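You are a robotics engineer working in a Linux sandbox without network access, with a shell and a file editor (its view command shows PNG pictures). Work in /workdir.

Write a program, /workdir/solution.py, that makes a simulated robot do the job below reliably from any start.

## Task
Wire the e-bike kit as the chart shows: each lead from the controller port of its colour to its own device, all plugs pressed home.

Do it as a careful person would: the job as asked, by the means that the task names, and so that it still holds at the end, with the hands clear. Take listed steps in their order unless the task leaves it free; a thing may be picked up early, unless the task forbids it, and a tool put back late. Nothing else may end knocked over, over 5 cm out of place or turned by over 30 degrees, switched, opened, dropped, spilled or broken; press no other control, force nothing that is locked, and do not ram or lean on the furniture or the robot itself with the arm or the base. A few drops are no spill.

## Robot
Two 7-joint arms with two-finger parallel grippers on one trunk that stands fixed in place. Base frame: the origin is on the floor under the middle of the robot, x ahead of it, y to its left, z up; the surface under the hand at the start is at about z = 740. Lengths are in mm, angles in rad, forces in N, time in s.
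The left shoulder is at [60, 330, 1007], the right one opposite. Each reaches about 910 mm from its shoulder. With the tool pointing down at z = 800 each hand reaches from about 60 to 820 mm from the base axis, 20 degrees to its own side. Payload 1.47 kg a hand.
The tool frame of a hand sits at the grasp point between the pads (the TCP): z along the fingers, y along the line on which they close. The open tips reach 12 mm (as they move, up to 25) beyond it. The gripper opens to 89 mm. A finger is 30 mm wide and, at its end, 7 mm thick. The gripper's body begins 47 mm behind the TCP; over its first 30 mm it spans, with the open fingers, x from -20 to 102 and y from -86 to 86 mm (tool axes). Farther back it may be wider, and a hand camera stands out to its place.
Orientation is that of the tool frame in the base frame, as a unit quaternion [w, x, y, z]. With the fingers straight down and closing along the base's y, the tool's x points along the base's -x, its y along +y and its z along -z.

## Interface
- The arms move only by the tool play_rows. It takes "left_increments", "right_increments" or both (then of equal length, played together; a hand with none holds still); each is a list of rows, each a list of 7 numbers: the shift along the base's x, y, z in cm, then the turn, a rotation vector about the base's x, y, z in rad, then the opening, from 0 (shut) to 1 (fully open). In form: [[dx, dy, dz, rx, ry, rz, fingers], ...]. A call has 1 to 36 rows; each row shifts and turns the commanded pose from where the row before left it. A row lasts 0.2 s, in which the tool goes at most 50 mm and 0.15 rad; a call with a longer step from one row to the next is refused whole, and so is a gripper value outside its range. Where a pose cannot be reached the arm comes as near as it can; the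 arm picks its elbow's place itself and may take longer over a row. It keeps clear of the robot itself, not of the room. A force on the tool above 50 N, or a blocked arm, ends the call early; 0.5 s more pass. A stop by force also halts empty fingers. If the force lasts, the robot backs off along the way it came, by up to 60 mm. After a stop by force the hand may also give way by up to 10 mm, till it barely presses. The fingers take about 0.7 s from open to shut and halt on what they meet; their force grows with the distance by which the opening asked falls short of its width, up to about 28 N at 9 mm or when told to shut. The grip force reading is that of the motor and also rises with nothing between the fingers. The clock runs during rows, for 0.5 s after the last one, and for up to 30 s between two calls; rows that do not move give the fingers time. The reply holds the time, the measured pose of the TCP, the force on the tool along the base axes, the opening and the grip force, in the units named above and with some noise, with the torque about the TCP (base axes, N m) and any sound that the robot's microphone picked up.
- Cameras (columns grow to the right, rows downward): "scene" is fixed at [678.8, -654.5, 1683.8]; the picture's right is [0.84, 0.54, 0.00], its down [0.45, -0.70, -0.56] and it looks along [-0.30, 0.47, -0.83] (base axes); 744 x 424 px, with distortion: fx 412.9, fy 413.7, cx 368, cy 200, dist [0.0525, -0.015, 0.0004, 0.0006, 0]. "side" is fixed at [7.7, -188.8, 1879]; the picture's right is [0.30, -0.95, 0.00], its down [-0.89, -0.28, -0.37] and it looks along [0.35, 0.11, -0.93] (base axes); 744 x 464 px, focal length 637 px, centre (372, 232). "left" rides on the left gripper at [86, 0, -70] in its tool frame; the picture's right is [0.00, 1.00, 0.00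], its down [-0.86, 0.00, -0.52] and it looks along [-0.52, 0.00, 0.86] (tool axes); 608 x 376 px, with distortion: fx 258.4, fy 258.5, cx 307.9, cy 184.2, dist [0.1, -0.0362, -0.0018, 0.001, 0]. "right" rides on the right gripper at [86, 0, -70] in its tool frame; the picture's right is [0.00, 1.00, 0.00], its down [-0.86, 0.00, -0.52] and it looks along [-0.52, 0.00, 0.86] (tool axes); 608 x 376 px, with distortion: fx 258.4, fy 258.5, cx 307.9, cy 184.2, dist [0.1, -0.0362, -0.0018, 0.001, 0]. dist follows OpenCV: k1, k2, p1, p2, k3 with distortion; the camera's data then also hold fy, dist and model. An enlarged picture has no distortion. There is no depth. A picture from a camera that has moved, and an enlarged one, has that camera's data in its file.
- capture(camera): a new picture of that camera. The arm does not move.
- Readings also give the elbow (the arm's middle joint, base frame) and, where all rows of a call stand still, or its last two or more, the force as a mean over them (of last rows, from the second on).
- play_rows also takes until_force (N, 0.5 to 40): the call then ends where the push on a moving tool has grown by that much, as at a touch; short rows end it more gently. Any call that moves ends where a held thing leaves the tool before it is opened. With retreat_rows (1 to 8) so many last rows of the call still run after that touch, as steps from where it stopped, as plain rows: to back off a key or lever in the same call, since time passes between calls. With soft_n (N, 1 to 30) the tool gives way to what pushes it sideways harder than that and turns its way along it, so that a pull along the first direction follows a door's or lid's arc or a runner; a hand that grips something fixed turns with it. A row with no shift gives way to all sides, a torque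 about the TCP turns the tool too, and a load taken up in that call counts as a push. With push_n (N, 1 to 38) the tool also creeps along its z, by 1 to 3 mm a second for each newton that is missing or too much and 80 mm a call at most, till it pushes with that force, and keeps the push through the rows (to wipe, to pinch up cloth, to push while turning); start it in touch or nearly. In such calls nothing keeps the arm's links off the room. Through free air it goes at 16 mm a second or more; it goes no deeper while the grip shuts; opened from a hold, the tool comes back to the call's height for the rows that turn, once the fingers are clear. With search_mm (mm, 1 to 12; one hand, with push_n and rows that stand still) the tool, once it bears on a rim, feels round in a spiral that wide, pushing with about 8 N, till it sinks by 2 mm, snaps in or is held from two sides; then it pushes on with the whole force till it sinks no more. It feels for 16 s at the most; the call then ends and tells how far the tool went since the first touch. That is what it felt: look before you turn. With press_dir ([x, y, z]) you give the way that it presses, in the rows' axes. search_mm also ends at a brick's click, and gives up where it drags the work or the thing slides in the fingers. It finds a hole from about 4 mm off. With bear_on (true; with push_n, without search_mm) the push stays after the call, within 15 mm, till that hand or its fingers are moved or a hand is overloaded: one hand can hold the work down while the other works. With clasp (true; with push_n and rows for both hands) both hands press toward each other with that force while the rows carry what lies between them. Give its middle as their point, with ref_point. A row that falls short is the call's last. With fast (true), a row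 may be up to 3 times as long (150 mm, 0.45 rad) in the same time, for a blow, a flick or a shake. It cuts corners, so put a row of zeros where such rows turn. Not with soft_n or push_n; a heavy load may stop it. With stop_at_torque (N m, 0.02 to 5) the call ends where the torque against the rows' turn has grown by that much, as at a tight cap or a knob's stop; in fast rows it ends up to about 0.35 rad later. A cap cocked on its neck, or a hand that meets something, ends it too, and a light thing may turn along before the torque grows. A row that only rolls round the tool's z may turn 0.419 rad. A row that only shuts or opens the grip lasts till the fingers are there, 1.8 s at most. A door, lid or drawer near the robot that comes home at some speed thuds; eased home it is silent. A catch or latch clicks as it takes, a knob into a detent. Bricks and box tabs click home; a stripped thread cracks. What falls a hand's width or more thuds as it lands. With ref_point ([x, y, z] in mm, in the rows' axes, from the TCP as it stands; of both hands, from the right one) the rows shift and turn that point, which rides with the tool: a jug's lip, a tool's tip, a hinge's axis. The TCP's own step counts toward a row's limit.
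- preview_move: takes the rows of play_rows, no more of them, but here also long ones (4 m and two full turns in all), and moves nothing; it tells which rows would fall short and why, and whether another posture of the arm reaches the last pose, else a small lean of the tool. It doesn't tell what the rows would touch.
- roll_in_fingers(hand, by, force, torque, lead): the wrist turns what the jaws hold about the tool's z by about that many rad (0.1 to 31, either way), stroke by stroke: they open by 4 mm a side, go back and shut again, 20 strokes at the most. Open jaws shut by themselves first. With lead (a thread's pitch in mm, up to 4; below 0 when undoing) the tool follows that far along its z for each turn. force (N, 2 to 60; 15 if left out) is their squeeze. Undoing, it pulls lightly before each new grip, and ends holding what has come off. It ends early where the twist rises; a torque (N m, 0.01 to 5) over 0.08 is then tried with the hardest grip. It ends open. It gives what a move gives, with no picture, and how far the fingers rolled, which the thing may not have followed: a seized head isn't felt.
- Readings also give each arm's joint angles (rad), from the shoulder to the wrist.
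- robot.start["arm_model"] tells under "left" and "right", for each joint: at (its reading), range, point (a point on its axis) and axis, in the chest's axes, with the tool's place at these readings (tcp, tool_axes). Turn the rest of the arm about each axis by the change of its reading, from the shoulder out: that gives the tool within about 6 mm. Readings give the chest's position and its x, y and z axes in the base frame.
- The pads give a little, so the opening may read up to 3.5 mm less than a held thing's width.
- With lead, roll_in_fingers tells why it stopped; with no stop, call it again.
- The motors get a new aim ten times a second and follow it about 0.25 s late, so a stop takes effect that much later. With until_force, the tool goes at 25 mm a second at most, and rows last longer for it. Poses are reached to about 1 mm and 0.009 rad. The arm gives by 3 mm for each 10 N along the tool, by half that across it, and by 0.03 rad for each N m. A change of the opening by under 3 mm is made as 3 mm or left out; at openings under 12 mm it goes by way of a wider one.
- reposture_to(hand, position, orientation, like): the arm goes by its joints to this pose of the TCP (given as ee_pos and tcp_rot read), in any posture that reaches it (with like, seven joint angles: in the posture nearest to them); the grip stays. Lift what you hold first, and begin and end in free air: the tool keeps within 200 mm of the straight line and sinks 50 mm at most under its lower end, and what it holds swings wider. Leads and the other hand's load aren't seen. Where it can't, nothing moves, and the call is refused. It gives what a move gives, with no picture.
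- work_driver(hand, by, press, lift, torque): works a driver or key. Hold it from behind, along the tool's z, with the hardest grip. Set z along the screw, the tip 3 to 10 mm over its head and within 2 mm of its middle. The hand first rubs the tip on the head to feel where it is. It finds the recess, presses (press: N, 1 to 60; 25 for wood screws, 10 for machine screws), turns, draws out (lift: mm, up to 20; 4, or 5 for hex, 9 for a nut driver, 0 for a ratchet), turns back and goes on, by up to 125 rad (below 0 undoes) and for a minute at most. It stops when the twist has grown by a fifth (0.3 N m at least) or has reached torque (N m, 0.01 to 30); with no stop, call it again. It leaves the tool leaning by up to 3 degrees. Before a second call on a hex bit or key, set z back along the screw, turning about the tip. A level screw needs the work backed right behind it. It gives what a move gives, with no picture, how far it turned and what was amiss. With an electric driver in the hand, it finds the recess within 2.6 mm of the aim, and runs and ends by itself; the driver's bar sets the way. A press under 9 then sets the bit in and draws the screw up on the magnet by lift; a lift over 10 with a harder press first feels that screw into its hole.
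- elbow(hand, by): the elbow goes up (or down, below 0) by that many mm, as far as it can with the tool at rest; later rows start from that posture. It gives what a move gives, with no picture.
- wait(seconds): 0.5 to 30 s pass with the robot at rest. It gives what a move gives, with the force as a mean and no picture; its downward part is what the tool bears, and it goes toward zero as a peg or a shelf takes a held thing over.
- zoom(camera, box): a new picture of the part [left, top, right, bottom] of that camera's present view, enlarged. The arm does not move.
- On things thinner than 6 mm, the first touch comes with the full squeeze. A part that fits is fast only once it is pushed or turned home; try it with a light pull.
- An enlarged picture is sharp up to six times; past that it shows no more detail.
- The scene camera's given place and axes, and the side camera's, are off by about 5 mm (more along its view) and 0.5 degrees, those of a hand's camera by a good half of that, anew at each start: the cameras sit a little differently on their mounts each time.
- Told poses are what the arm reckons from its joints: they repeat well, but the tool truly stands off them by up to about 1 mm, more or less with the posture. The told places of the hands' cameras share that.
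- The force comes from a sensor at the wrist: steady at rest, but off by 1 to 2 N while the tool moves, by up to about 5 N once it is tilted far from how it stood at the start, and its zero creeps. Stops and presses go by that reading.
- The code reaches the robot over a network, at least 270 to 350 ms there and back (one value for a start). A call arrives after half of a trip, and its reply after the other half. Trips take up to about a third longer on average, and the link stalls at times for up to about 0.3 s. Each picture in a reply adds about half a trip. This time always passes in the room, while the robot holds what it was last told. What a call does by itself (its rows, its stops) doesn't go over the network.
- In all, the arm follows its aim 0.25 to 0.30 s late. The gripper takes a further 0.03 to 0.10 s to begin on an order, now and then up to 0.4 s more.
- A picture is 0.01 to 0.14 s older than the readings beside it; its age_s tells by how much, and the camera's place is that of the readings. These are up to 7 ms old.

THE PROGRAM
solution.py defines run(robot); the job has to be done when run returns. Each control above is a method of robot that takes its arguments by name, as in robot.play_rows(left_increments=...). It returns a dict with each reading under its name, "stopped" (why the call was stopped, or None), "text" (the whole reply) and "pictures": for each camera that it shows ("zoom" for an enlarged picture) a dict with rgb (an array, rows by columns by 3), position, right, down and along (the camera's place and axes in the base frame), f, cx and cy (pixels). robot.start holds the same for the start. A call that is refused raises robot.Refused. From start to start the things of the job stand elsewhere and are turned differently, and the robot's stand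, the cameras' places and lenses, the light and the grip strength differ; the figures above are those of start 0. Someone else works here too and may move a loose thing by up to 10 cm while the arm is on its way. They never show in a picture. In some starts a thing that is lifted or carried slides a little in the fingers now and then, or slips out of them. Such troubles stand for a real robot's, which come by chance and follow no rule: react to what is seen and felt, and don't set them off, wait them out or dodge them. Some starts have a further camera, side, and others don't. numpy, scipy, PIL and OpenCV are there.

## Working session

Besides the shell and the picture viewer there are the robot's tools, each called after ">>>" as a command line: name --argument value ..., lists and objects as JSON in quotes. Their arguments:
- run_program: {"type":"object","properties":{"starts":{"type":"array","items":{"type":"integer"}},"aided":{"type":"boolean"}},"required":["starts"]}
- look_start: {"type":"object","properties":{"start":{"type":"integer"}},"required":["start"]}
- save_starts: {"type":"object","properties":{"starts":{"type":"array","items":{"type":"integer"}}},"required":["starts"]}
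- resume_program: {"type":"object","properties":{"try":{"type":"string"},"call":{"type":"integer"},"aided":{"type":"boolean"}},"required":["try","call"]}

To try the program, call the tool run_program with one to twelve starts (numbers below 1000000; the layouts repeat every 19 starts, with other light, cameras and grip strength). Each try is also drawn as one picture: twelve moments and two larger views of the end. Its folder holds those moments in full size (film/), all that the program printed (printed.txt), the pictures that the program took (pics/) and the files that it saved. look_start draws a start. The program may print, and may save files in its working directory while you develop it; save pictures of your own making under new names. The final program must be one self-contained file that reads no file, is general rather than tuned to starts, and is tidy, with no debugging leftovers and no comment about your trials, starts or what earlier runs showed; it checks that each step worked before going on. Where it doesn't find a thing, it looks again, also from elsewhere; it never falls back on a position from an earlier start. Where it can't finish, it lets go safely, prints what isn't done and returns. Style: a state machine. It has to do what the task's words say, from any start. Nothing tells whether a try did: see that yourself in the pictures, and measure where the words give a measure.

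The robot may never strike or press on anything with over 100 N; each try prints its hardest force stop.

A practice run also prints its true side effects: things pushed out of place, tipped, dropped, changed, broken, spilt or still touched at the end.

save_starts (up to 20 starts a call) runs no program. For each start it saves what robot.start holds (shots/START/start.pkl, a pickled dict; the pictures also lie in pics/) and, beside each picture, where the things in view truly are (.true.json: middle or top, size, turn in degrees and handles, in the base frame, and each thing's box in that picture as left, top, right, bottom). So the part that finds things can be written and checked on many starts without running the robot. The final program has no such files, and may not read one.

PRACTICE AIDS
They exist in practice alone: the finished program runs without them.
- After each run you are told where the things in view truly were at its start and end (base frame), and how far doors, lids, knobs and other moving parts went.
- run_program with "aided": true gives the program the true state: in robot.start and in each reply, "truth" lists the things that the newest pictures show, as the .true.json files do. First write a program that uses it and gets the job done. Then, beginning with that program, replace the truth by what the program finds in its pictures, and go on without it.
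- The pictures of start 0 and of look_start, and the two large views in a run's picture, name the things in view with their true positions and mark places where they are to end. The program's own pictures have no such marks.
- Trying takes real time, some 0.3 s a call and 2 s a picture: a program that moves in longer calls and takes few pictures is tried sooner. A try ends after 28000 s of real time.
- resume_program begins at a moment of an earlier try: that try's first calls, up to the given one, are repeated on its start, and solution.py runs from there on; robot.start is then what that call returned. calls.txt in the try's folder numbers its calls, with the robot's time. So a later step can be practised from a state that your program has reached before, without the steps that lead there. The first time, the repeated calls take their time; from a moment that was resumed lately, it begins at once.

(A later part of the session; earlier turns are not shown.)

View /tmp/m2.png

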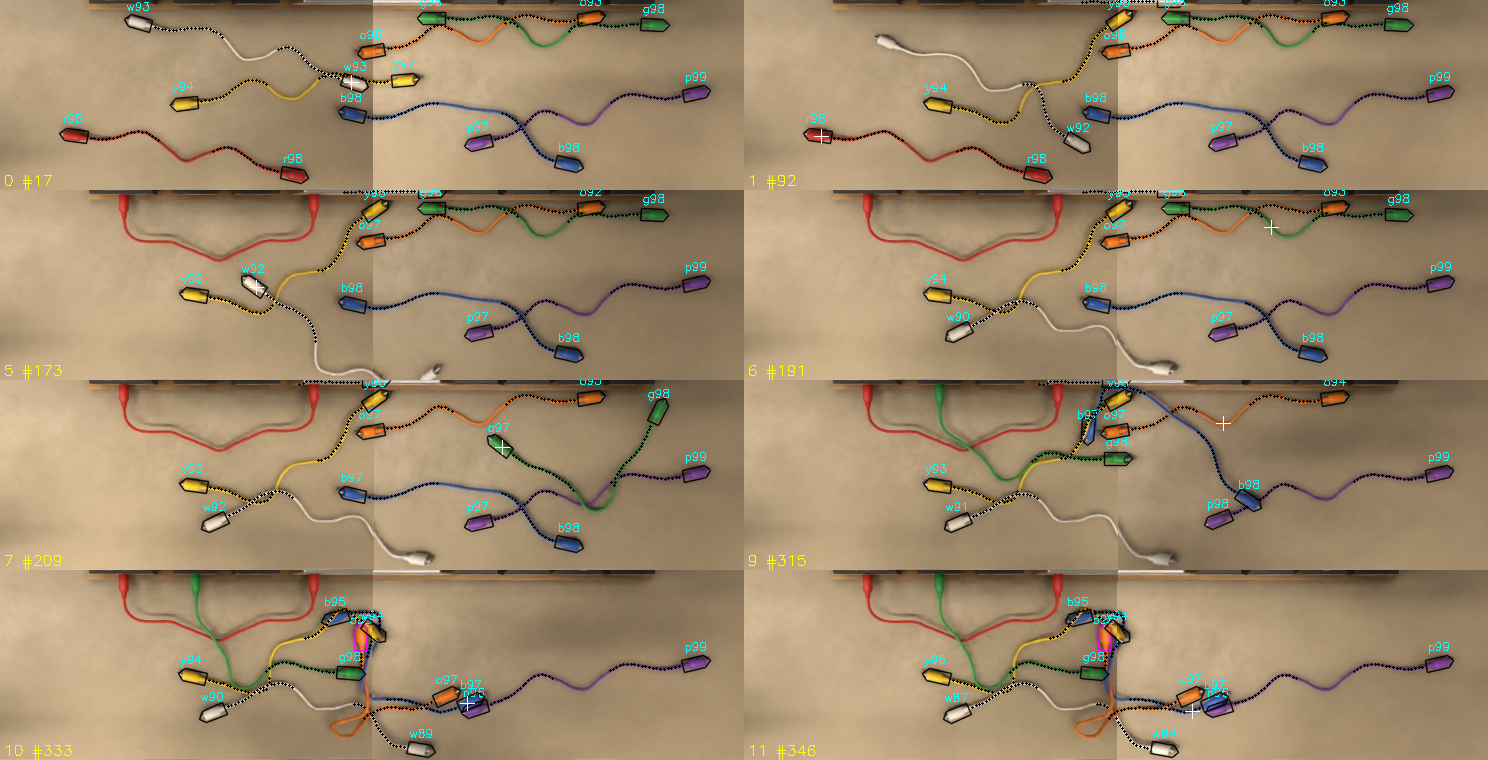

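View /tmp/m.png

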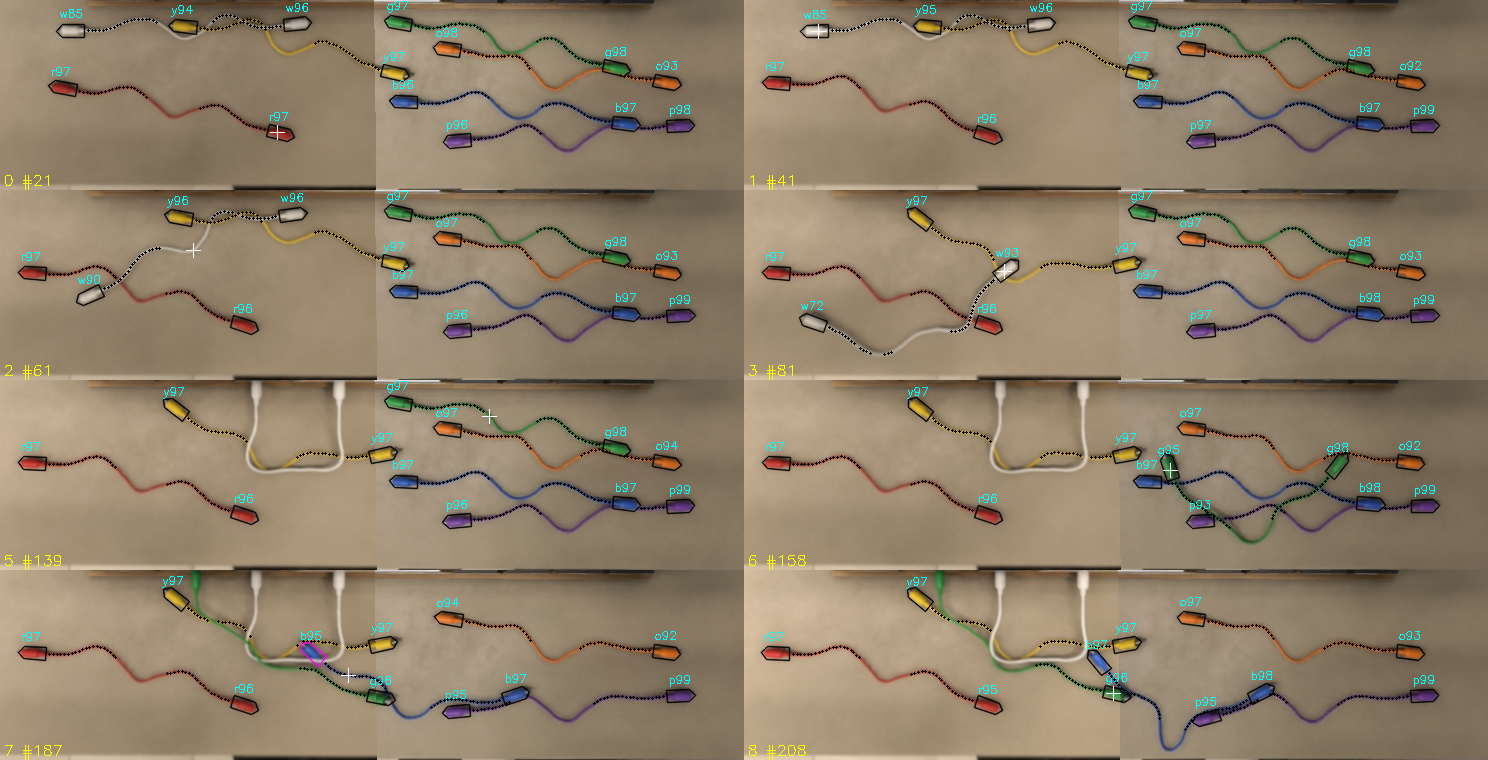

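```bash
cd /workdir && ls dev && wc -l dev/p*.py && cat dev/p1_geom.py dev/p2_arms.py
```

```text
base.py
build.py
cam.py
e1.py
e2.py
e3.py
e4.py
e5.py
ed.py
layouts.pkl
lib.py
mont.py
p1_geom.py
p2_arms.py
p3_board.py
p4_leads.py
p5_plan.py
p6_job.py
plan_test.py
pushes.py
show.py
showlog.py
sum.sh
t_collect.py
t_probe.py
t_reach.py
t_trace.py
viz.py
  185 dev/p1_geom.py
  144 dev/p2_arms.py
   99 dev/p3_board.py
  204 dev/p4_leads.py
  312 dev/p5_plan.py
  338 dev/p6_job.py
   17 dev/plan_test.py
   22 dev/pushes.py
 1321 total
"""Wires the e-bike kit: every lead from the controller port of its colour to its own device.

Lengths are in mm, angles in rad, forces in N.  A hand always points down; its yaw is the heading of the
side that carries its camera.  A plug is held with its pin towards that side.
"""
from dataclasses import dataclass, field, replace
from enum import Enum, auto
from functools import lru_cache
from itertools import permutations, product

import cv2
import numpy as np
from scipy import ndimage, optimize
from scipy.spatial.transform import Rotation

# ---------------------------------------------------------------- the kit
CHART = {"red": "battery", "white": "headlamp", "green": "display", "orange": "horn",
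         "purple": "tail lamp", "yellow": "throttle", "blue": "pedal sensor"}
COLOURS = list(CHART)
LEAD_OF = {port: colour for colour, device in CHART.items() for port in (colour, device)}
# Each port's place along the board, to the left of the controller's middle.
PORTS = {colour: 36.0 * (3 - i) for i, colour in enumerate(COLOURS)}
PORTS.update({"headlamp": 195.0, "display": 285.0, "battery": 392.0,
              "tail lamp": -180.0, "horn": -255.0, "throttle": -330.0, "pedal sensor": -405.0})
LEAD_RGB = np.array([[200, 35, 35], [235, 232, 225], [40, 160, 65], [235, 115, 25],
                     [120, 50, 165], [230, 190, 30], [35, 95, 205]], np.float32)
TABLE_RGB = np.array([165, 145, 110], np.float32)
TABLE_Z = 740.0
TABLE_DEPTH = 302.0
PLATE_OUT = 10.0
PLATE_END = 460.0
PORT_HEIGHT = 36.0
# What stands on the board, as blocks: right end, left end, how far out from the ports' faces, height.
BLOCKS = [(-PLATE_END, PLATE_END, PLATE_OUT, 8.0), (-440.0, 435.0, 0.0, 52.0), (-140.0, 140.0, 0.0, 65.0),
          (-440.0, -145.0, -5.0, 118.0), (155.0, 330.0, -10.0, 118.0), (350.0, 435.0, -2.0, 115.0)]
# A plug from its middle: the face lies ahead and the pin beyond; behind, it tapers to the cable.
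PLUG_RADIUS = 7.0
PLUG_FACE = 14.0
PLUG_TAIL = 22.0
PIN_LENGTH = 9.0
PIN_RADIUS = 2.5
CABLE_RADIUS = 2.0
CABLE_LENGTH = 350.0
PLUG_PROFILE = ([-PLUG_TAIL - 0.5, -PLUG_TAIL, -12.0, -7.7], [CABLE_RADIUS, 3.0, 4.25, PLUG_RADIUS])

# ---------------------------------------------------------------- the hands
HANDS = ("left", "right")
SIDE = {"left": 1.0, "right": -1.0}
WIDE_OPEN = 88.8
TIP_BEYOND_TCP = 25.6
WRIST_BEHIND_TCP = 247.0
WRIST_OFFSET = 76.0
MOST_ROWS = 36
SAFE_Z = TABLE_Z + 150.0
CAMERA_PLACE = np.array([86.2, 0.0, -70.1])
CAMERA_AXES = np.array([[0.0, 1.0, 0.0], [-0.8561, 0.0, -0.5168], [-0.5168, 0.0, 0.8561]])
# Outline of one wide open finger in the tool frame: ends of an edge, and a step from it into the open.
FINGER_EDGES = np.array([[[11.1, 44.4, 11.0], [-10.9, 44.4, 11.0], [0.0, 0.0, 1.0]],
                         [[-14.1, 44.4, 6.7], [-14.1, 44.4, -22.3], [-1.0, 0.0, 0.0]],
                         [[16.1, 51.5, 7.7], [16.1, 51.5, -0.3], [0.0, 1.0, 0.0]],
                         [[15.2, 47.6, 11.1], [15.2, 50.2, 11.1], [1.0, 0.0, 1.0]]])
UP = np.array([0.0, 0.0, 1.0])


def first(items):
    return items[0]


def heading(angle):
    return np.array([np.cos(angle), np.sin(angle), 0.0])


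def wrap(angle):
    return (angle + np.pi) % (2 * np.pi) - np.pi


def turn(vector):
    return Rotation.from_rotvec(vector).as_matrix()


def tool_axes(yaw):
    """Orientation of a hand that points down."""
    return turn(yaw * UP) @ np.diag([1.0, -1.0, -1.0])


def sample(image, pixels):
    """Bilinear values of an image at (column, row) places; zero outside."""
    flat = np.asarray(pixels, np.float32).reshape(-1, 2)
    count = len(flat)
    columns = min(count, 1024)
    flat = np.pad(flat, ((0, -count % columns), (0, 0))).reshape(-1, columns, 2)
    values = cv2.remap(image, flat, None, cv2.INTER_LINEAR, borderMode=cv2.BORDER_CONSTANT)
    return values.reshape((-1,) + image.shape[2:])[:count].reshape(np.shape(pixels)[:-1] + image.shape[2:])


class View:
    """A picture with its camera; mount is the camera's shift and turn off its told place, in its own axes."""

    def __init__(self, picture, mount=(0.0,) * 6):
        self.picture = picture
        self.rgb = np.asarray(picture["rgb"], np.float32)
        left, _, right = np.linalg.svd(np.array([picture["right"], picture["down"], picture["along"]], float))
        told_axes, told_place = left @ right, np.array(picture["position"], float)
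        self.axes = turn(mount[3:]) @ told_axes
        self.place = told_place + np.asarray(mount[:3]) @ told_axes
        self.tool_axes = told_axes.T @ CAMERA_AXES
        self.tool_place = told_place - self.tool_axes @ CAMERA_PLACE
        self.focal = np.array([picture["f"], picture.get("fy", picture["f"])], float)
        self.centre = np.array([picture["cx"], picture["cy"]], float)
        self.dist = np.array(picture.get("dist", [0.0] * 5), float)

    def from_tool(self, points):
        return self.tool_place + np.asarray(points) @ self.tool_axes.T

    def to_tool(self, points):
        return (np.asarray(points) - self.tool_place) @ self.tool_axes

    def distort(self, x, y):
        k1, k2, p1, p2, k3 = self.dist
        r2 = np.minimum(x * x + y * y, 2.6)
        gain = 1 + r2 * (k1 + r2 * (k2 + r2 * k3))
        return np.stack([x * gain + 2 * p1 * x * y + p2 * (r2 + 2 * x * x),
                         y * gain + 2 * p2 * x * y + p1 * (r2 + 2 * y * y)], -1)

    def project(self, points):
        local = (np.asarray(points, float) - self.place) @ self.axes.T
        depth = np.maximum(local[..., 2], 1.0)
        return self.centre + self.focal * self.distort(local[..., 0] / depth, local[..., 1] / depth)

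    def shows(self, points, margin=2.0):
        pixels = self.project(points)
        return np.all((pixels >= margin) & (pixels <= np.array(self.rgb.shape[1::-1]) - 1 - margin), axis=-1)

    def behind_fingers(self, points, opening):
        """Whether the hand's own fingers may hide these points."""
        eye = self.to_tool(self.place)
        rays = self.to_tool(points) - eye
        tips = TIP_BEYOND_TCP if opening < 50.0 else 12.0
        at_near_edge = eye + rays * ((17.0 - eye[0]) / np.minimum(rays[..., :1], -1e-3))
        at_far_edge = eye + rays * ((-17.0 - eye[0]) / np.minimum(rays[..., :1], -1e-3))
        return (at_near_edge[..., 2] < tips + 3.0) & (np.abs(at_far_edge[..., 1]) > opening / 2 - 3.0)


def calibrate(pictures):
    """The mount error of a hand camera, from where it sees the wide open fingers; None if it does not see them."""
    steps = np.linspace(0.0, 1.0, 8)[:, None]
    edge = np.concatenate([a + steps * (b - a) for a, b, _ in FINGER_EDGES])
    away = np.repeat(FINGER_EDGES[:, 2], len(steps), axis=0)
    along = np.repeat(FINGER_EDGES[:, 1] - FINGER_EDGES[:, 0], len(steps), axis=0)
    edge, away, along = (np.concatenate([v, v * [1, -1, 1]]) for v in (edge, away, along))
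    told = View(pictures[0])
    pixels = told.project(told.from_tool(edge))
    normal = (told.project(told.from_tool(edge + 0.01 * along)) - pixels) @ np.array([[0, 1], [-1, 0]])
    normal *= np.sign(np.sum(normal * (told.project(told.from_tool(edge + away)) - pixels), 1))[:, None]
    normal /= np.linalg.norm(normal, axis=1)[:, None]
    greys = [np.asarray(p["rgb"], np.float32).mean(2) for p in pictures]

    sideways, lengthways = np.arange(-6.3, 6.5, 0.7), np.arange(-12.0, 12.5, 1.0)
    shifts = np.stack(np.meshgrid(sideways, sideways, lengthways), -1).reshape(-1, 1, 3)
    tried = told.project(told.from_tool(edge) - shifts @ told.axes)
    bright = np.log(np.max(greys, 0) + 10.0)
    contrast = np.clip(sample(bright, tried + 1.5 * normal) - sample(bright, tried - 1.5 * normal), -0.3, 0.8)
    mount = np.append(shifts[np.argmax(contrast.sum(1)), 0], [0.0] * 3)

    def seen_at(trial):
        return View(pictures[0], trial).project(told.from_tool(edge))

    reach = np.arange(-3.5, 3.6, 0.25)
    for _ in range(3):
        pixels = seen_at(mount)
        profiles = np.stack([sample(g, pixels[:, None] + reach[:, None] * normal[:, None]) for g in greys])
        inside, outside = profiles[..., :4].mean(-1), profiles[..., -4:].mean(-1)
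        share = (profiles - inside[..., None]) / np.maximum(outside - inside, 1.0)[..., None]
        usable = (outside > 1.6 * inside + 10) & (share.max(-1) < 1.3) & (share.min(-1) > -0.3)
        if usable.any(0).mean() < 0.6:
            return None
        found = pixels + ((0.5 - np.clip(share, 0.2, 0.8)).sum(-1) * 0.25 / 0.6)[..., None] * normal
        weight = np.sqrt(1.0 / np.maximum(usable.sum(0), 1)) / 0.25

        def misfit(trial):
            gaps = np.sum((found - seen_at(trial)) * normal, -1) * weight
            return np.concatenate([gaps[usable], trial[:3] / 4.0, trial[3:] / 0.002])

        mount = optimize.least_squares(misfit, mount, loss="soft_l1", x_scale=[1, 1, 1, 0.01, 0.01, 0.01]).x
    return mount


# ---------------------------------------------------------------- moving
@dataclass(frozen=True)
class Pose:
    """A TCP place, the hand's yaw (not wrapped), and a rotation vector that leans the hand off the vertical."""
    place: np.ndarray
    yaw: float
    lean: np.ndarray = field(default_factory=lambda: np.zeros(3))

    def axes(self):
        return turn(self.lean) @ tool_axes(self.yaw)

    def shifted(self, by):
        return Pose(self.place + by, self.yaw, self.lean)

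    def at_height(self, z):
        return self.shifted((z - self.place[2]) * UP)

    def towards(self, other, share):
        return Pose(self.place + share * (other.place - self.place), self.yaw + share * (other.yaw - self.yaw),
                    self.lean + share * (other.lean - self.lean))


class Arms:
    """Both arms: their latest readings, moves through poses, the grippers and the hand cameras."""

    def __init__(self, robot):
        self.robot = robot
        self.reply = robot.start
        self.sounds = []
        self.opening = {hand: WIDE_OPEN for hand in HANDS}
        self.mount = {hand: np.zeros(6) for hand in HANDS}
        model, chest = robot.start["arm_model"], np.array(robot.start["chest position"], float)
        self.shoulder = {hand: chest + model[hand]["point"][0] for hand in HANDS}
        self.wrist_sense = {hand: np.sign(model[hand]["axis"][6][2]) for hand in HANDS}

    def bearing(self, hand, place):
        """The yaw at which the wrist is in the middle of its range."""
        offset = place - self.shoulder[hand]
        return np.arctan2(offset[1], offset[0])

    def fitted(self, hand, pose):
        """The same pose, with its yaw counted from the middle of the wrist's range."""
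        middle = self.bearing(hand, pose.place)
        return Pose(pose.place, middle + wrap(pose.yaw - middle), pose.lean)

    def pose(self, hand):
        w, x, y, z = self.reply[f"{hand}_tcp_rot"]
        axes, place = Rotation.from_quat([x, y, z, w]).as_matrix(), np.array(self.reply[f"{hand}_ee_pos"], float)
        across = np.cross(-UP, axes[:, 2])
        lean = across / np.sinc(np.arccos(np.clip(-axes[2, 2], -1.0, 1.0)) / np.pi)
        ahead = turn(-lean) @ axes[:, 0]
        rough = self.bearing(hand, place) + self.wrist_sense[hand] * self.reply[f"{hand}_joint angles"][6]
        return Pose(place, rough + wrap(np.arctan2(ahead[1], ahead[0]) - rough), lean)

    def width(self, hand):
        return float(self.reply[f"{hand}_grip_width"])

    def force(self, hand):
        return np.array(self.reply[f"{hand}_contact_force"], float)

    def strain(self, hand, pose):
        """0 for a pose that the arm takes with ease, rising to 1 at the edge of what it can take."""
        wrist = pose.place - WRIST_BEHIND_TCP * pose.axes()[:, 2] - self.shoulder[hand]
        out = np.hypot(wrist[0], wrist[1])
        stretch = np.hypot(out - WRIST_OFFSET, wrist[2])
        twist = abs(wrap(pose.yaw - self.bearing(hand, pose.place)))
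        return max(0.0, (stretch - 520.0) / 118.0, (280.0 - out) / 88.0, (twist - 2.1) / 0.7)

    def route(self, hand, poses):
        """The poses, with a detour wherever the straight way would pass too near the arm's own foot."""
        way = [self.pose(hand)]
        for goal in poses:
            start, leg = (way[-1].place - self.shoulder[hand])[:2], (goal.place - way[-1].place)[:2]
            share = -start @ leg / max(leg @ leg, 1.0)
            nearest = start + share * leg
            if 0.05 < share < 0.95 and np.linalg.norm(nearest) < 240.0:
                push = nearest * (270.0 / max(np.linalg.norm(nearest), 1.0) - 1.0)
                way.append(way[-1].towards(goal, share).shifted(np.append(push, 0.0)))
            way.append(goal)
        return way[1:]

    def rows(self, hand, poses, step=45.0, swing=0.13):
        rows, last = [], self.pose(hand)
        for goal in self.route(hand, poses):
            angle = abs(goal.yaw - last.yaw) + np.linalg.norm(goal.lean - last.lean)
            count = int(np.ceil(max(np.linalg.norm(goal.place - last.place) / step, angle / swing, 1.0)))
            way = [last.towards(goal, k / count) for k in range(count + 1)]
            for a, b in zip(way, way[1:]):
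                rotation = Rotation.from_matrix(b.axes() @ a.axes().T).as_rotvec()
                rows.append([*(b.place - a.place) / 10.0, *rotation, self.opening[hand] / WIDE_OPEN])
            last = goal
        return [[float(v) for v in row] for row in rows]

    def play(self, hand, rows, **limits):
        """Plays any number of rows; False if the robot stopped early."""
        for first in range(0, len(rows), MOST_ROWS):
            self.reply = self.robot.play_rows(**{f"{hand}_increments": rows[first:first + MOST_ROWS]}, **limits)
            if self.reply.get("heard"):
                self.sounds.append(str(self.reply["heard"]))
            if self.reply["stopped"]:
                return False
        return True

    def move(self, hand, *poses, step=45.0, **limits):
        """Moves through the poses; False if the robot stopped early or the hand is not at the last one."""
        went = self.play(hand, self.rows(hand, poses, step), **limits)
        return went and self.miss(hand, poses[-1]) < 12.0

    def nudge(self, hand, by):
        """Shifts the hand's aim, whether or not the hand can follow; False if the robot stopped early."""
        return self.play(hand, [[float(v) for v in by / 10.0] + [0.0] * 3 + [self.opening[hand] / WIDE_OPEN]])

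    def miss(self, hand, pose):
        """How far the hand is off a pose, a turn counted as it shows at the tip of a held plug."""
        now = self.pose(hand)
        angle = Rotation.from_matrix(now.axes() @ pose.axes().T).magnitude()
        return np.linalg.norm(now.place - pose.place) + 35.0 * angle

    def reaches(self, hand, poses):
        rows = self.rows(hand, poses, step=1000.0, swing=1.2)
        try:
            return "every row is in reach" in self.robot.preview_move(**{f"{hand}_increments": rows})["text"]
        except self.robot.Refused:
            return False

    def grip(self, hand, opening):
        self.opening[hand] = opening
        self.play(hand, [[0.0] * 6 + [opening / WIDE_OPEN]])
        return self.width(hand)

    def travel(self, hand, pose, opening):
        """Takes an empty hand to a pose at a safe height, going straight up first."""
        here, goal = self.pose(hand), self.fitted(hand, pose)
        if here.place[2] < SAFE_Z - 5.0 and not self.move(hand, here.at_height(SAFE_Z)):
            return False
        self.opening[hand] = opening
        return self.move(hand, goal, goal)

    def look(self, hand, box=None):
        if box is None:
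            return View(self.robot.capture(camera=hand)["pictures"][hand], self.mount[hand])
        return View(self.robot.zoom(camera=hand, box=box)["pictures"]["zoom"], self.mount[hand])
```

```bash
cd /workdir && cat dev/p6_job.py
```

```text
# ---------------------------------------------------------------- the job
MOST_ROUNDS = 60
CLOSE_LOOK_BOX = [158, 50, 458, 236]
# Where the plug is tried next, aside and above, when its pin has met the face beside the hole.
PUSH_OFFSETS = [(0.0, 0.0), (0.0, 3.0), (0.0, -3.0), (3.0, 0.0), (-3.0, 0.0), (0.0, 6.0), (0.0, -6.0)]


class State(Enum):
    FIND_BOARD = auto()
    SURVEY = auto()
    LOOK = auto()
    CHOOSE = auto()
    AIM = auto()
    TAKE = auto()
    CARRY = auto()
    PUSH = auto()
    LAY_DOWN = auto()
    LET_GO = auto()
    INSPECT = auto()
    RESEAT = auto()
    FINISH = auto()
    END = auto()


class Job:
    def __init__(self, robot):
        self.arms = Arms(robot)
        self.board = None
        self.planner = None
        self.grasp = None
        self.held = None  # the middle of the held plug in the tool frame
        self.rounds = 0
        self.fruitless_looks = 0

    def run(self):
        state = State.FIND_BOARD
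        while state is not State.END:
            try:
                state = getattr(self, state.name.lower())()
            except self.arms.robot.Refused as refusal:
                print(f"Refused in {state.name}: {refusal}")
                state = State.END if state is State.FINISH else State.FINISH

    # ------------------------------------------------------------ getting about
    def park(self, hand):
        y = SIDE[hand] * 480.0
        if self.board:
            y = np.clip(SIDE[hand] * 540.0, self.board.y - 600.0, self.board.y + 600.0)
        pose = Pose(np.array([330.0, y, TABLE_Z + 260.0]), 0.0)
        return self.arms.miss(hand, pose) < 12.0 or self.arms.travel(hand, pose, WIDE_OPEN)

    def go(self, hand, pose, opening=WIDE_OPEN):
        """Brings an empty hand to a pose over the table, with the other one out of its way."""
        self.park(HANDS[1 - HANDS.index(hand)])
        return self.arms.travel(hand, pose, opening)

    def view_from(self, pose, hand=None):
        """A picture from this pose, with the hand that takes it most easily; None if none gets there."""
        hands = [hand] if hand else sorted(HANDS, key=lambda h: np.linalg.norm(pose.place - self.arms.shoulder[h]))
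        for hand in hands:
            if self.arms.strain(hand, pose) <= 1.0 and self.go(hand, pose):
                return self.arms.look(hand)
        return None

    def facing(self, hand, target, out, up):
        """The pose whose camera looks at a place on the kit from the front, as squarely as the wrist allows."""
        middle = self.arms.bearing(hand, target)
        yaw = middle + np.clip(wrap(np.pi - middle), -2.55, 2.55)
        return Pose(target + (out - CAMERA_PLACE[0]) * heading(yaw) + (up + CAMERA_PLACE[2]) * UP, yaw)

    def lookout(self, u, up, tilt=0.0):
        """The pose whose camera looks back over the table from above the ports' faces."""
        pose = Pose(self.board.point(u, 14.0, up), self.board.yaw, -tilt * heading(self.board.yaw + np.pi / 2))
        return pose.shifted(-pose.axes() @ CAMERA_PLACE)

    # ------------------------------------------------------------ the states
    def find_board(self):
        pictures = self.arms.robot.start["pictures"]
        for camera in sorted(pictures, key=lambda name: name not in HANDS):
            self.board = self.board or find_controller(View(pictures[camera]))
        for x, y in product((550.0, 700.0), (0.0, -300.0, 300.0)):
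            if self.board is None:
                hand = "left" if y > 0.0 else "right"
                view = self.view_from(self.facing(hand, np.array([x, y, TABLE_Z]), 290.0, 360.0), hand)
                self.board = view and find_controller(view)
        return State.SURVEY if self.board else State.FINISH

    def survey(self):
        """Measures the ports with each hand's own camera, after finding how that camera sits on its mount."""
        arms, views = self.arms, {}
        for hand in HANDS:
            fronts = [self.view_from(self.facing(hand, self.board.point(u, 0.0, PORT_HEIGHT), 150.0, 200.0), hand)
                      for u in (0.0, SIDE[hand] * 260.0)]
            pictures = [view.picture for view in fronts if view]
            for u in SIDE[hand] * np.array([250.0, 130.0, 370.0]):
                over_table = Pose(self.board.point(u, 150.0, SAFE_Z - TABLE_Z), self.board.yaw + SIDE[hand] * np.pi / 2)
                view = self.view_from(over_table, hand)
                mount = view and calibrate(pictures + [view.picture])
                if mount is not None:
                    arms.mount[hand] = mount
                    break
            views[hand] = [View(picture, arms.mount[hand]) for picture in pictures]
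        self.board = fit_board(views["left"] + views["right"], self.board)
        if self.board is None:
            self.rounds += 1
            return State.FIND_BOARD if self.rounds < 3 else State.FINISH
        self.planner = Planner(arms, {hand: fit_board(views[hand], self.board) or self.board for hand in HANDS})
        return State.LOOK

    def look(self):
        """Finds the loose plugs; looks from more places when one is missing or nothing could be done last time."""
        planner, maps = self.planner, []
        self.rounds += 1
        if self.rounds > MOST_ROUNDS:
            return State.FINISH
        if len(planner.seated) == len(PORTS) or "pop" in " ".join(self.arms.sounds):
            return State.INSPECT
        for lookouts in ([(280.0, 385.0), (-280.0, 385.0)], [(0.0, 385.0), (430.0, 300.0), (-430.0, 300.0)]):
            for u, up in sorted(lookouts, key=lambda at: np.linalg.norm(self.lookout(*at).place - self.last_place())):
                view = self.view_from(self.lookout(u, up, 0.03))
                if view:
                    maps.append(TableMap(view, self.board, WIDE_OPEN, (u - 400.0, u + 400.0), (-5.0, TABLE_DEPTH)))
            planner.overview, planner.loose = Overview(maps), {}
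            for colour in filter(planner.open_ports, COLOURS):
                seated = [self.board.point(PORTS[port], PLUG_FACE, PORT_HEIGHT)
                          for port in {colour, CHART[colour]} & planner.seated]
                planner.loose[colour] = planner.overview.loose_plugs(colour, seated)
            if not self.fruitless_looks and all(len(plugs) == len(planner.open_ports(colour))
                                                for colour, plugs in planner.loose.items()):
                break
        return State.CHOOSE

    def last_place(self):
        return self.grasp.spot if self.grasp else np.zeros(3)

    def choose(self):
        arms, planner = self.arms, self.planner
        for grasp in planner.next_grasps():
            pose = arms.fitted(grasp.hand, grasp.pose())
            if grasp.port:
                way = planner.carry_way(grasp, pose, (grasp.plug.place - pose.place) @ pose.axes())
            else:
                way = [arms.fitted(grasp.hand, laid) for laid in planner.laying_poses(grasp)[:1]]
            self.park(HANDS[1 - HANDS.index(grasp.hand)])
            if way and arms.reaches(grasp.hand, [pose.at_height(SAFE_Z), pose] + way):
                self.grasp, self.fruitless_looks = grasp, 0
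                return State.AIM
        self.fruitless_looks += 1
        return State.LOOK if self.fruitless_looks < 3 else State.INSPECT

    def aim(self):
        """Looks closely from above the grasp and corrects it; the lead may have been moved meanwhile."""
        arms, grasp = self.arms, self.grasp
        if not self.go(grasp.hand, grasp.pose().at_height(SAFE_Z), grasp.opening):
            return self.failed()
        board = self.planner.boards[grasp.hand]
        u, d, _ = board.local(grasp.spot)
        close = TableMap(arms.look(grasp.hand, CLOSE_LOOK_BOX), board, grasp.opening, (u - 70.0, u + 70.0),
                         (max(d - 70.0, -5.0), d + 70.0), 0.7, grasp.spot[2] - TABLE_Z)
        if grasp.on_cable:
            around = patch(grasp.spot, grasp.yaw, (-6.0, 6.1), (-14.0, 14.1))
            weight = close.own(grasp.plug.colour, around) ** 2
            if weight.sum() < 4.0:
                return self.failed()
            across = heading(grasp.yaw + np.pi / 2)
            grasp = replace(grasp, spot=grasp.spot + across * (weight @ (around - grasp.spot) @ across) / weight.sum())
        else:
            seen = [plug for plug in close.plugs(grasp.plug.colour) if np.linalg.norm(plug.place - grasp.plug.place) < 25.0]
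            plug = max(seen, key=lambda p: p.likeness, default=None)
            if plug is None or plug.covered or abs(wrap(plug.yaw - grasp.plug.yaw)) > 0.8:
                return self.failed()
            grasp = grasp.for_plug(plug)
        if self.planner.clearance(grasp.pose(), grasp.opening) < 1.5:
            return self.failed()
        self.grasp = grasp
        return State.TAKE

    def take(self):
        """Feels for the table with the fingers about the lead, then shuts them."""
        arms, grasp, hand = self.arms, self.grasp, self.grasp.hand
        pose = arms.fitted(hand, grasp.pose())
        if not (arms.move(hand, pose.at_height(SAFE_Z)) and arms.move(hand, pose.shifted(18.0 * UP), until_force=6.0)):
            return self.failed()
        if arms.move(hand, pose.shifted(5.0 * UP), step=4.0, until_force=3.0):
            arms.move(hand, pose.shifted(-5.0 * UP), step=1.0, until_force=3.0)
        arms.move(hand, arms.pose(hand).shifted(FLOAT * UP))
        raised = lowest_point(arms.pose(hand), grasp.opening) - FLOAT
        if raised > (2.0 if grasp.on_cable else 6.0):
            return self.failed()
        low, high = (1.5, 6.5) if grasp.on_cable else (12.0, 15.6)
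        width = arms.grip(hand, 0.0)
        if not grasp.on_cable and high < width < 20.0 and raised < 2.0:
            arms.grip(hand, grasp.opening)
            arms.move(hand, arms.pose(hand).shifted(3.3 * UP))
            width = arms.grip(hand, 0.0)
        if not low < width < high:
            return self.failed()
        pose = arms.pose(hand)
        self.held = (grasp.plug.place - pose.place) @ pose.axes() * [1.0, 0.0, 1.0]
        return State.CARRY if grasp.port else State.LAY_DOWN

    def holding(self):
        return self.arms.width(self.grasp.hand) > (1.5 if self.grasp.on_cable else 11.0)

    def carry(self):
        arms, grasp = self.arms, self.grasp
        way = self.planner.carry_way(grasp, arms.pose(grasp.hand), self.held)
        arrived = arms.move(grasp.hand, *way, until_force=6.0)
        if not self.holding():
            return self.failed()
        return State.PUSH if arrived else State.LAY_DOWN

    def push(self):
        """Pushes the plug straight at its port, a little aside each time that it meets the face."""
        arms, planner, hand, port = self.arms, self.planner, self.grasp.hand, self.grasp.port
        for aside, above in PUSH_OFFSETS:
            before = planner.seat_pose(hand, port, self.held, LINE_UP, aside, above)
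            if not arms.move(hand, before, step=5.0, until_force=8.0):
                break
            snapped, gap = self.press_home(hand)
            if snapped:
                planner.seated.add(port)
                return State.LET_GO
            arms.move(hand, before, step=5.0)
            if not self.holding():
                return self.failed()
            if gap < 0.0:
                break
        planner.setbacks[self.grasp.plug.colour] += 2
        return State.LAY_DOWN

    def press_home(self, hand):
        """Presses the held plug in by small steps, giving way to what pushes it aside, as that would jam the pin.
        Tells whether it snapped home, and how far from home the hand was when it stopped."""
        arms, board = self.arms, self.planner.boards[hand]
        inward, heard, unloaded = heading(board.yaw), len(arms.sounds), arms.force(hand)
        aim, step = arms.pose(hand).place, 7.0 * inward
        for _ in range(22):
            went = arms.nudge(hand, step)
            pose, force = arms.pose(hand), arms.force(hand) - unloaded
            aim, push = aim + step if went else pose.place, -force @ inward
            gap = board.local(pose.place + pose.axes() @ self.held)[1] - PLUG_FACE
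            snapped = "snap" in " ".join(arms.sounds[heard:])
            if snapped or not went or push > (13.0 if gap > 6.5 else 32.0) or gap < -5.0:
                break
            step = 2.0 * inward + 0.25 * (force + push * inward) + 0.5 * (push > 2.0) * UP
        arms.nudge(hand, pose.place - aim)
        return snapped, gap

    def lay_down(self):
        """Lays what the hand holds on a free part of the table, or nearer by if the lead is caught on the way."""
        arms, grasp, hand = self.arms, self.grasp, self.grasp.hand
        self.planner.setbacks[grasp.plug.colour] += 1
        here = arms.pose(hand)
        lifted = here.at_height(TABLE_Z + TIP_BEYOND_TCP + (40.0 if grasp.on_cable else CARRY_HEIGHT))
        clear = lifted.shifted(-max(0.0, 95.0 - self.board.local(here.place)[1]) * heading(self.board.yaw))
        if not grasp.on_cable:
            place = np.append((here.place + here.axes() @ self.held)[:2], TABLE_Z + PLUG_RADIUS)
            plug = replace(grasp.plug, place=place, yaw=here.yaw + grasp.plug.yaw - grasp.yaw)
            grasp = replace(grasp, yaw=here.yaw).for_plug(plug)
        for pose in self.planner.laying_poses(grasp):
            pose = arms.fitted(hand, pose)
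            way = [lifted, clear, pose.at_height(lifted.place[2])]
            if arms.reaches(hand, way + [pose]):
                if not arms.move(hand, *way, until_force=5.0):
                    caught = arms.pose(hand)
                    share = min(1.0, 25.0 / max(np.linalg.norm(caught.place - clear.place), 1.0))
                    arms.move(hand, caught.towards(clear, share), until_force=5.0)
                break
        pose = arms.pose(hand)
        down = pose.shifted((FLOAT + 1.0 - lowest_point(pose, grasp.opening)) * UP)
        if self.planner.clearance(down, grasp.opening) > 1.5:
            arms.move(hand, down, step=4.0, until_force=4.0)
        return State.LET_GO

    def failed(self):
        self.planner.failures.append(self.grasp.spot)
        self.planner.setbacks[self.grasp.plug.colour] += 1
        return State.LET_GO

    def let_go(self):
        arms, hand = self.arms, self.grasp.hand
        arms.grip(hand, max(self.grasp.opening, 22.0))
        if arms.pose(hand).place[2] < SAFE_Z - 5.0:
            arms.move(hand, arms.pose(hand).at_height(SAFE_Z))
        return State.LOOK

    def inspect(self):
        """Looks at the seated plugs from close above: those that are out are wired anew, as are those that stand off."""
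        planner, gaps = self.planner, {}
        self.arms.sounds.clear()
        for middle in (290.0, 0.0, -290.0):
            ports = [port for port in planner.seated if abs(PORTS[port] - middle) < 145.0]
            view = ports and self.view_from(self.lookout(middle, 235.0, 0.15))
            if view:
                strip = TableMap(view, self.board, WIDE_OPEN, (middle - 170.0, middle + 170.0), (-5.0, 110.0), 0.7, PORT_HEIGHT)
                for port in ports:
                    plug = strip.fit_plug(LEAD_OF[port], self.board.point(PORTS[port], PLUG_FACE, PORT_HEIGHT), self.board.yaw)
                    u, d, _ = self.board.local(plug.place)
                    if plug.likeness < 0.45 or abs(u - PORTS[port]) > 6.0 or d > PLUG_FACE + PIN_LENGTH:
                        planner.seated.remove(port)
                        self.fruitless_looks = 0
                    elif d > PLUG_FACE + 2.0 and planner.setbacks[plug.colour] < MOST_SETBACKS:
                        hand = min(HANDS, key=lambda h: planner.port_effort(h, port))
                        gaps[port] = planner.plug_grasps(plug, port)[0], hand
        for port, (grasp, hand) in gaps.items():
            self.grasp = replace(grasp, hand=hand, opening=22.0)
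            return State.RESEAT
        return State.FINISH if len(planner.seated) == len(PORTS) or self.fruitless_looks >= 3 else State.LOOK

    def reseat(self):
        """Takes a plug that is not quite home and draws it out, so that it can be pushed in afresh."""
        arms, planner, grasp = self.arms, self.planner, self.grasp
        planner.setbacks[grasp.plug.colour] += 4
        self.held = USUAL_HOLD
        pose = planner.seat_pose(grasp.hand, grasp.port, self.held, self.board.local(grasp.plug.place)[1])
        if not (self.go(grasp.hand, pose.at_height(SAFE_Z), grasp.opening) and arms.move(grasp.hand, pose, until_force=6.0)):
            return State.LET_GO
        arms.grip(grasp.hand, 0.0)
        if not self.holding():
            return State.LET_GO
        planner.seated.remove(grasp.port)
        arms.move(grasp.hand, planner.seat_pose(grasp.hand, grasp.port, self.held, LINE_UP), step=3.0)
        return State.PUSH

    def finish(self):
        for hand in HANDS:
            self.park(hand)
        seated = self.planner.seated if self.planner else set()
        missing = [port for port in PORTS if port not in seated]
        print("Not plugged in: " + ", ".join(missing) if missing else "All seven leads are wired.")
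        return State.END


def run(robot):
    Job(robot).run()
```

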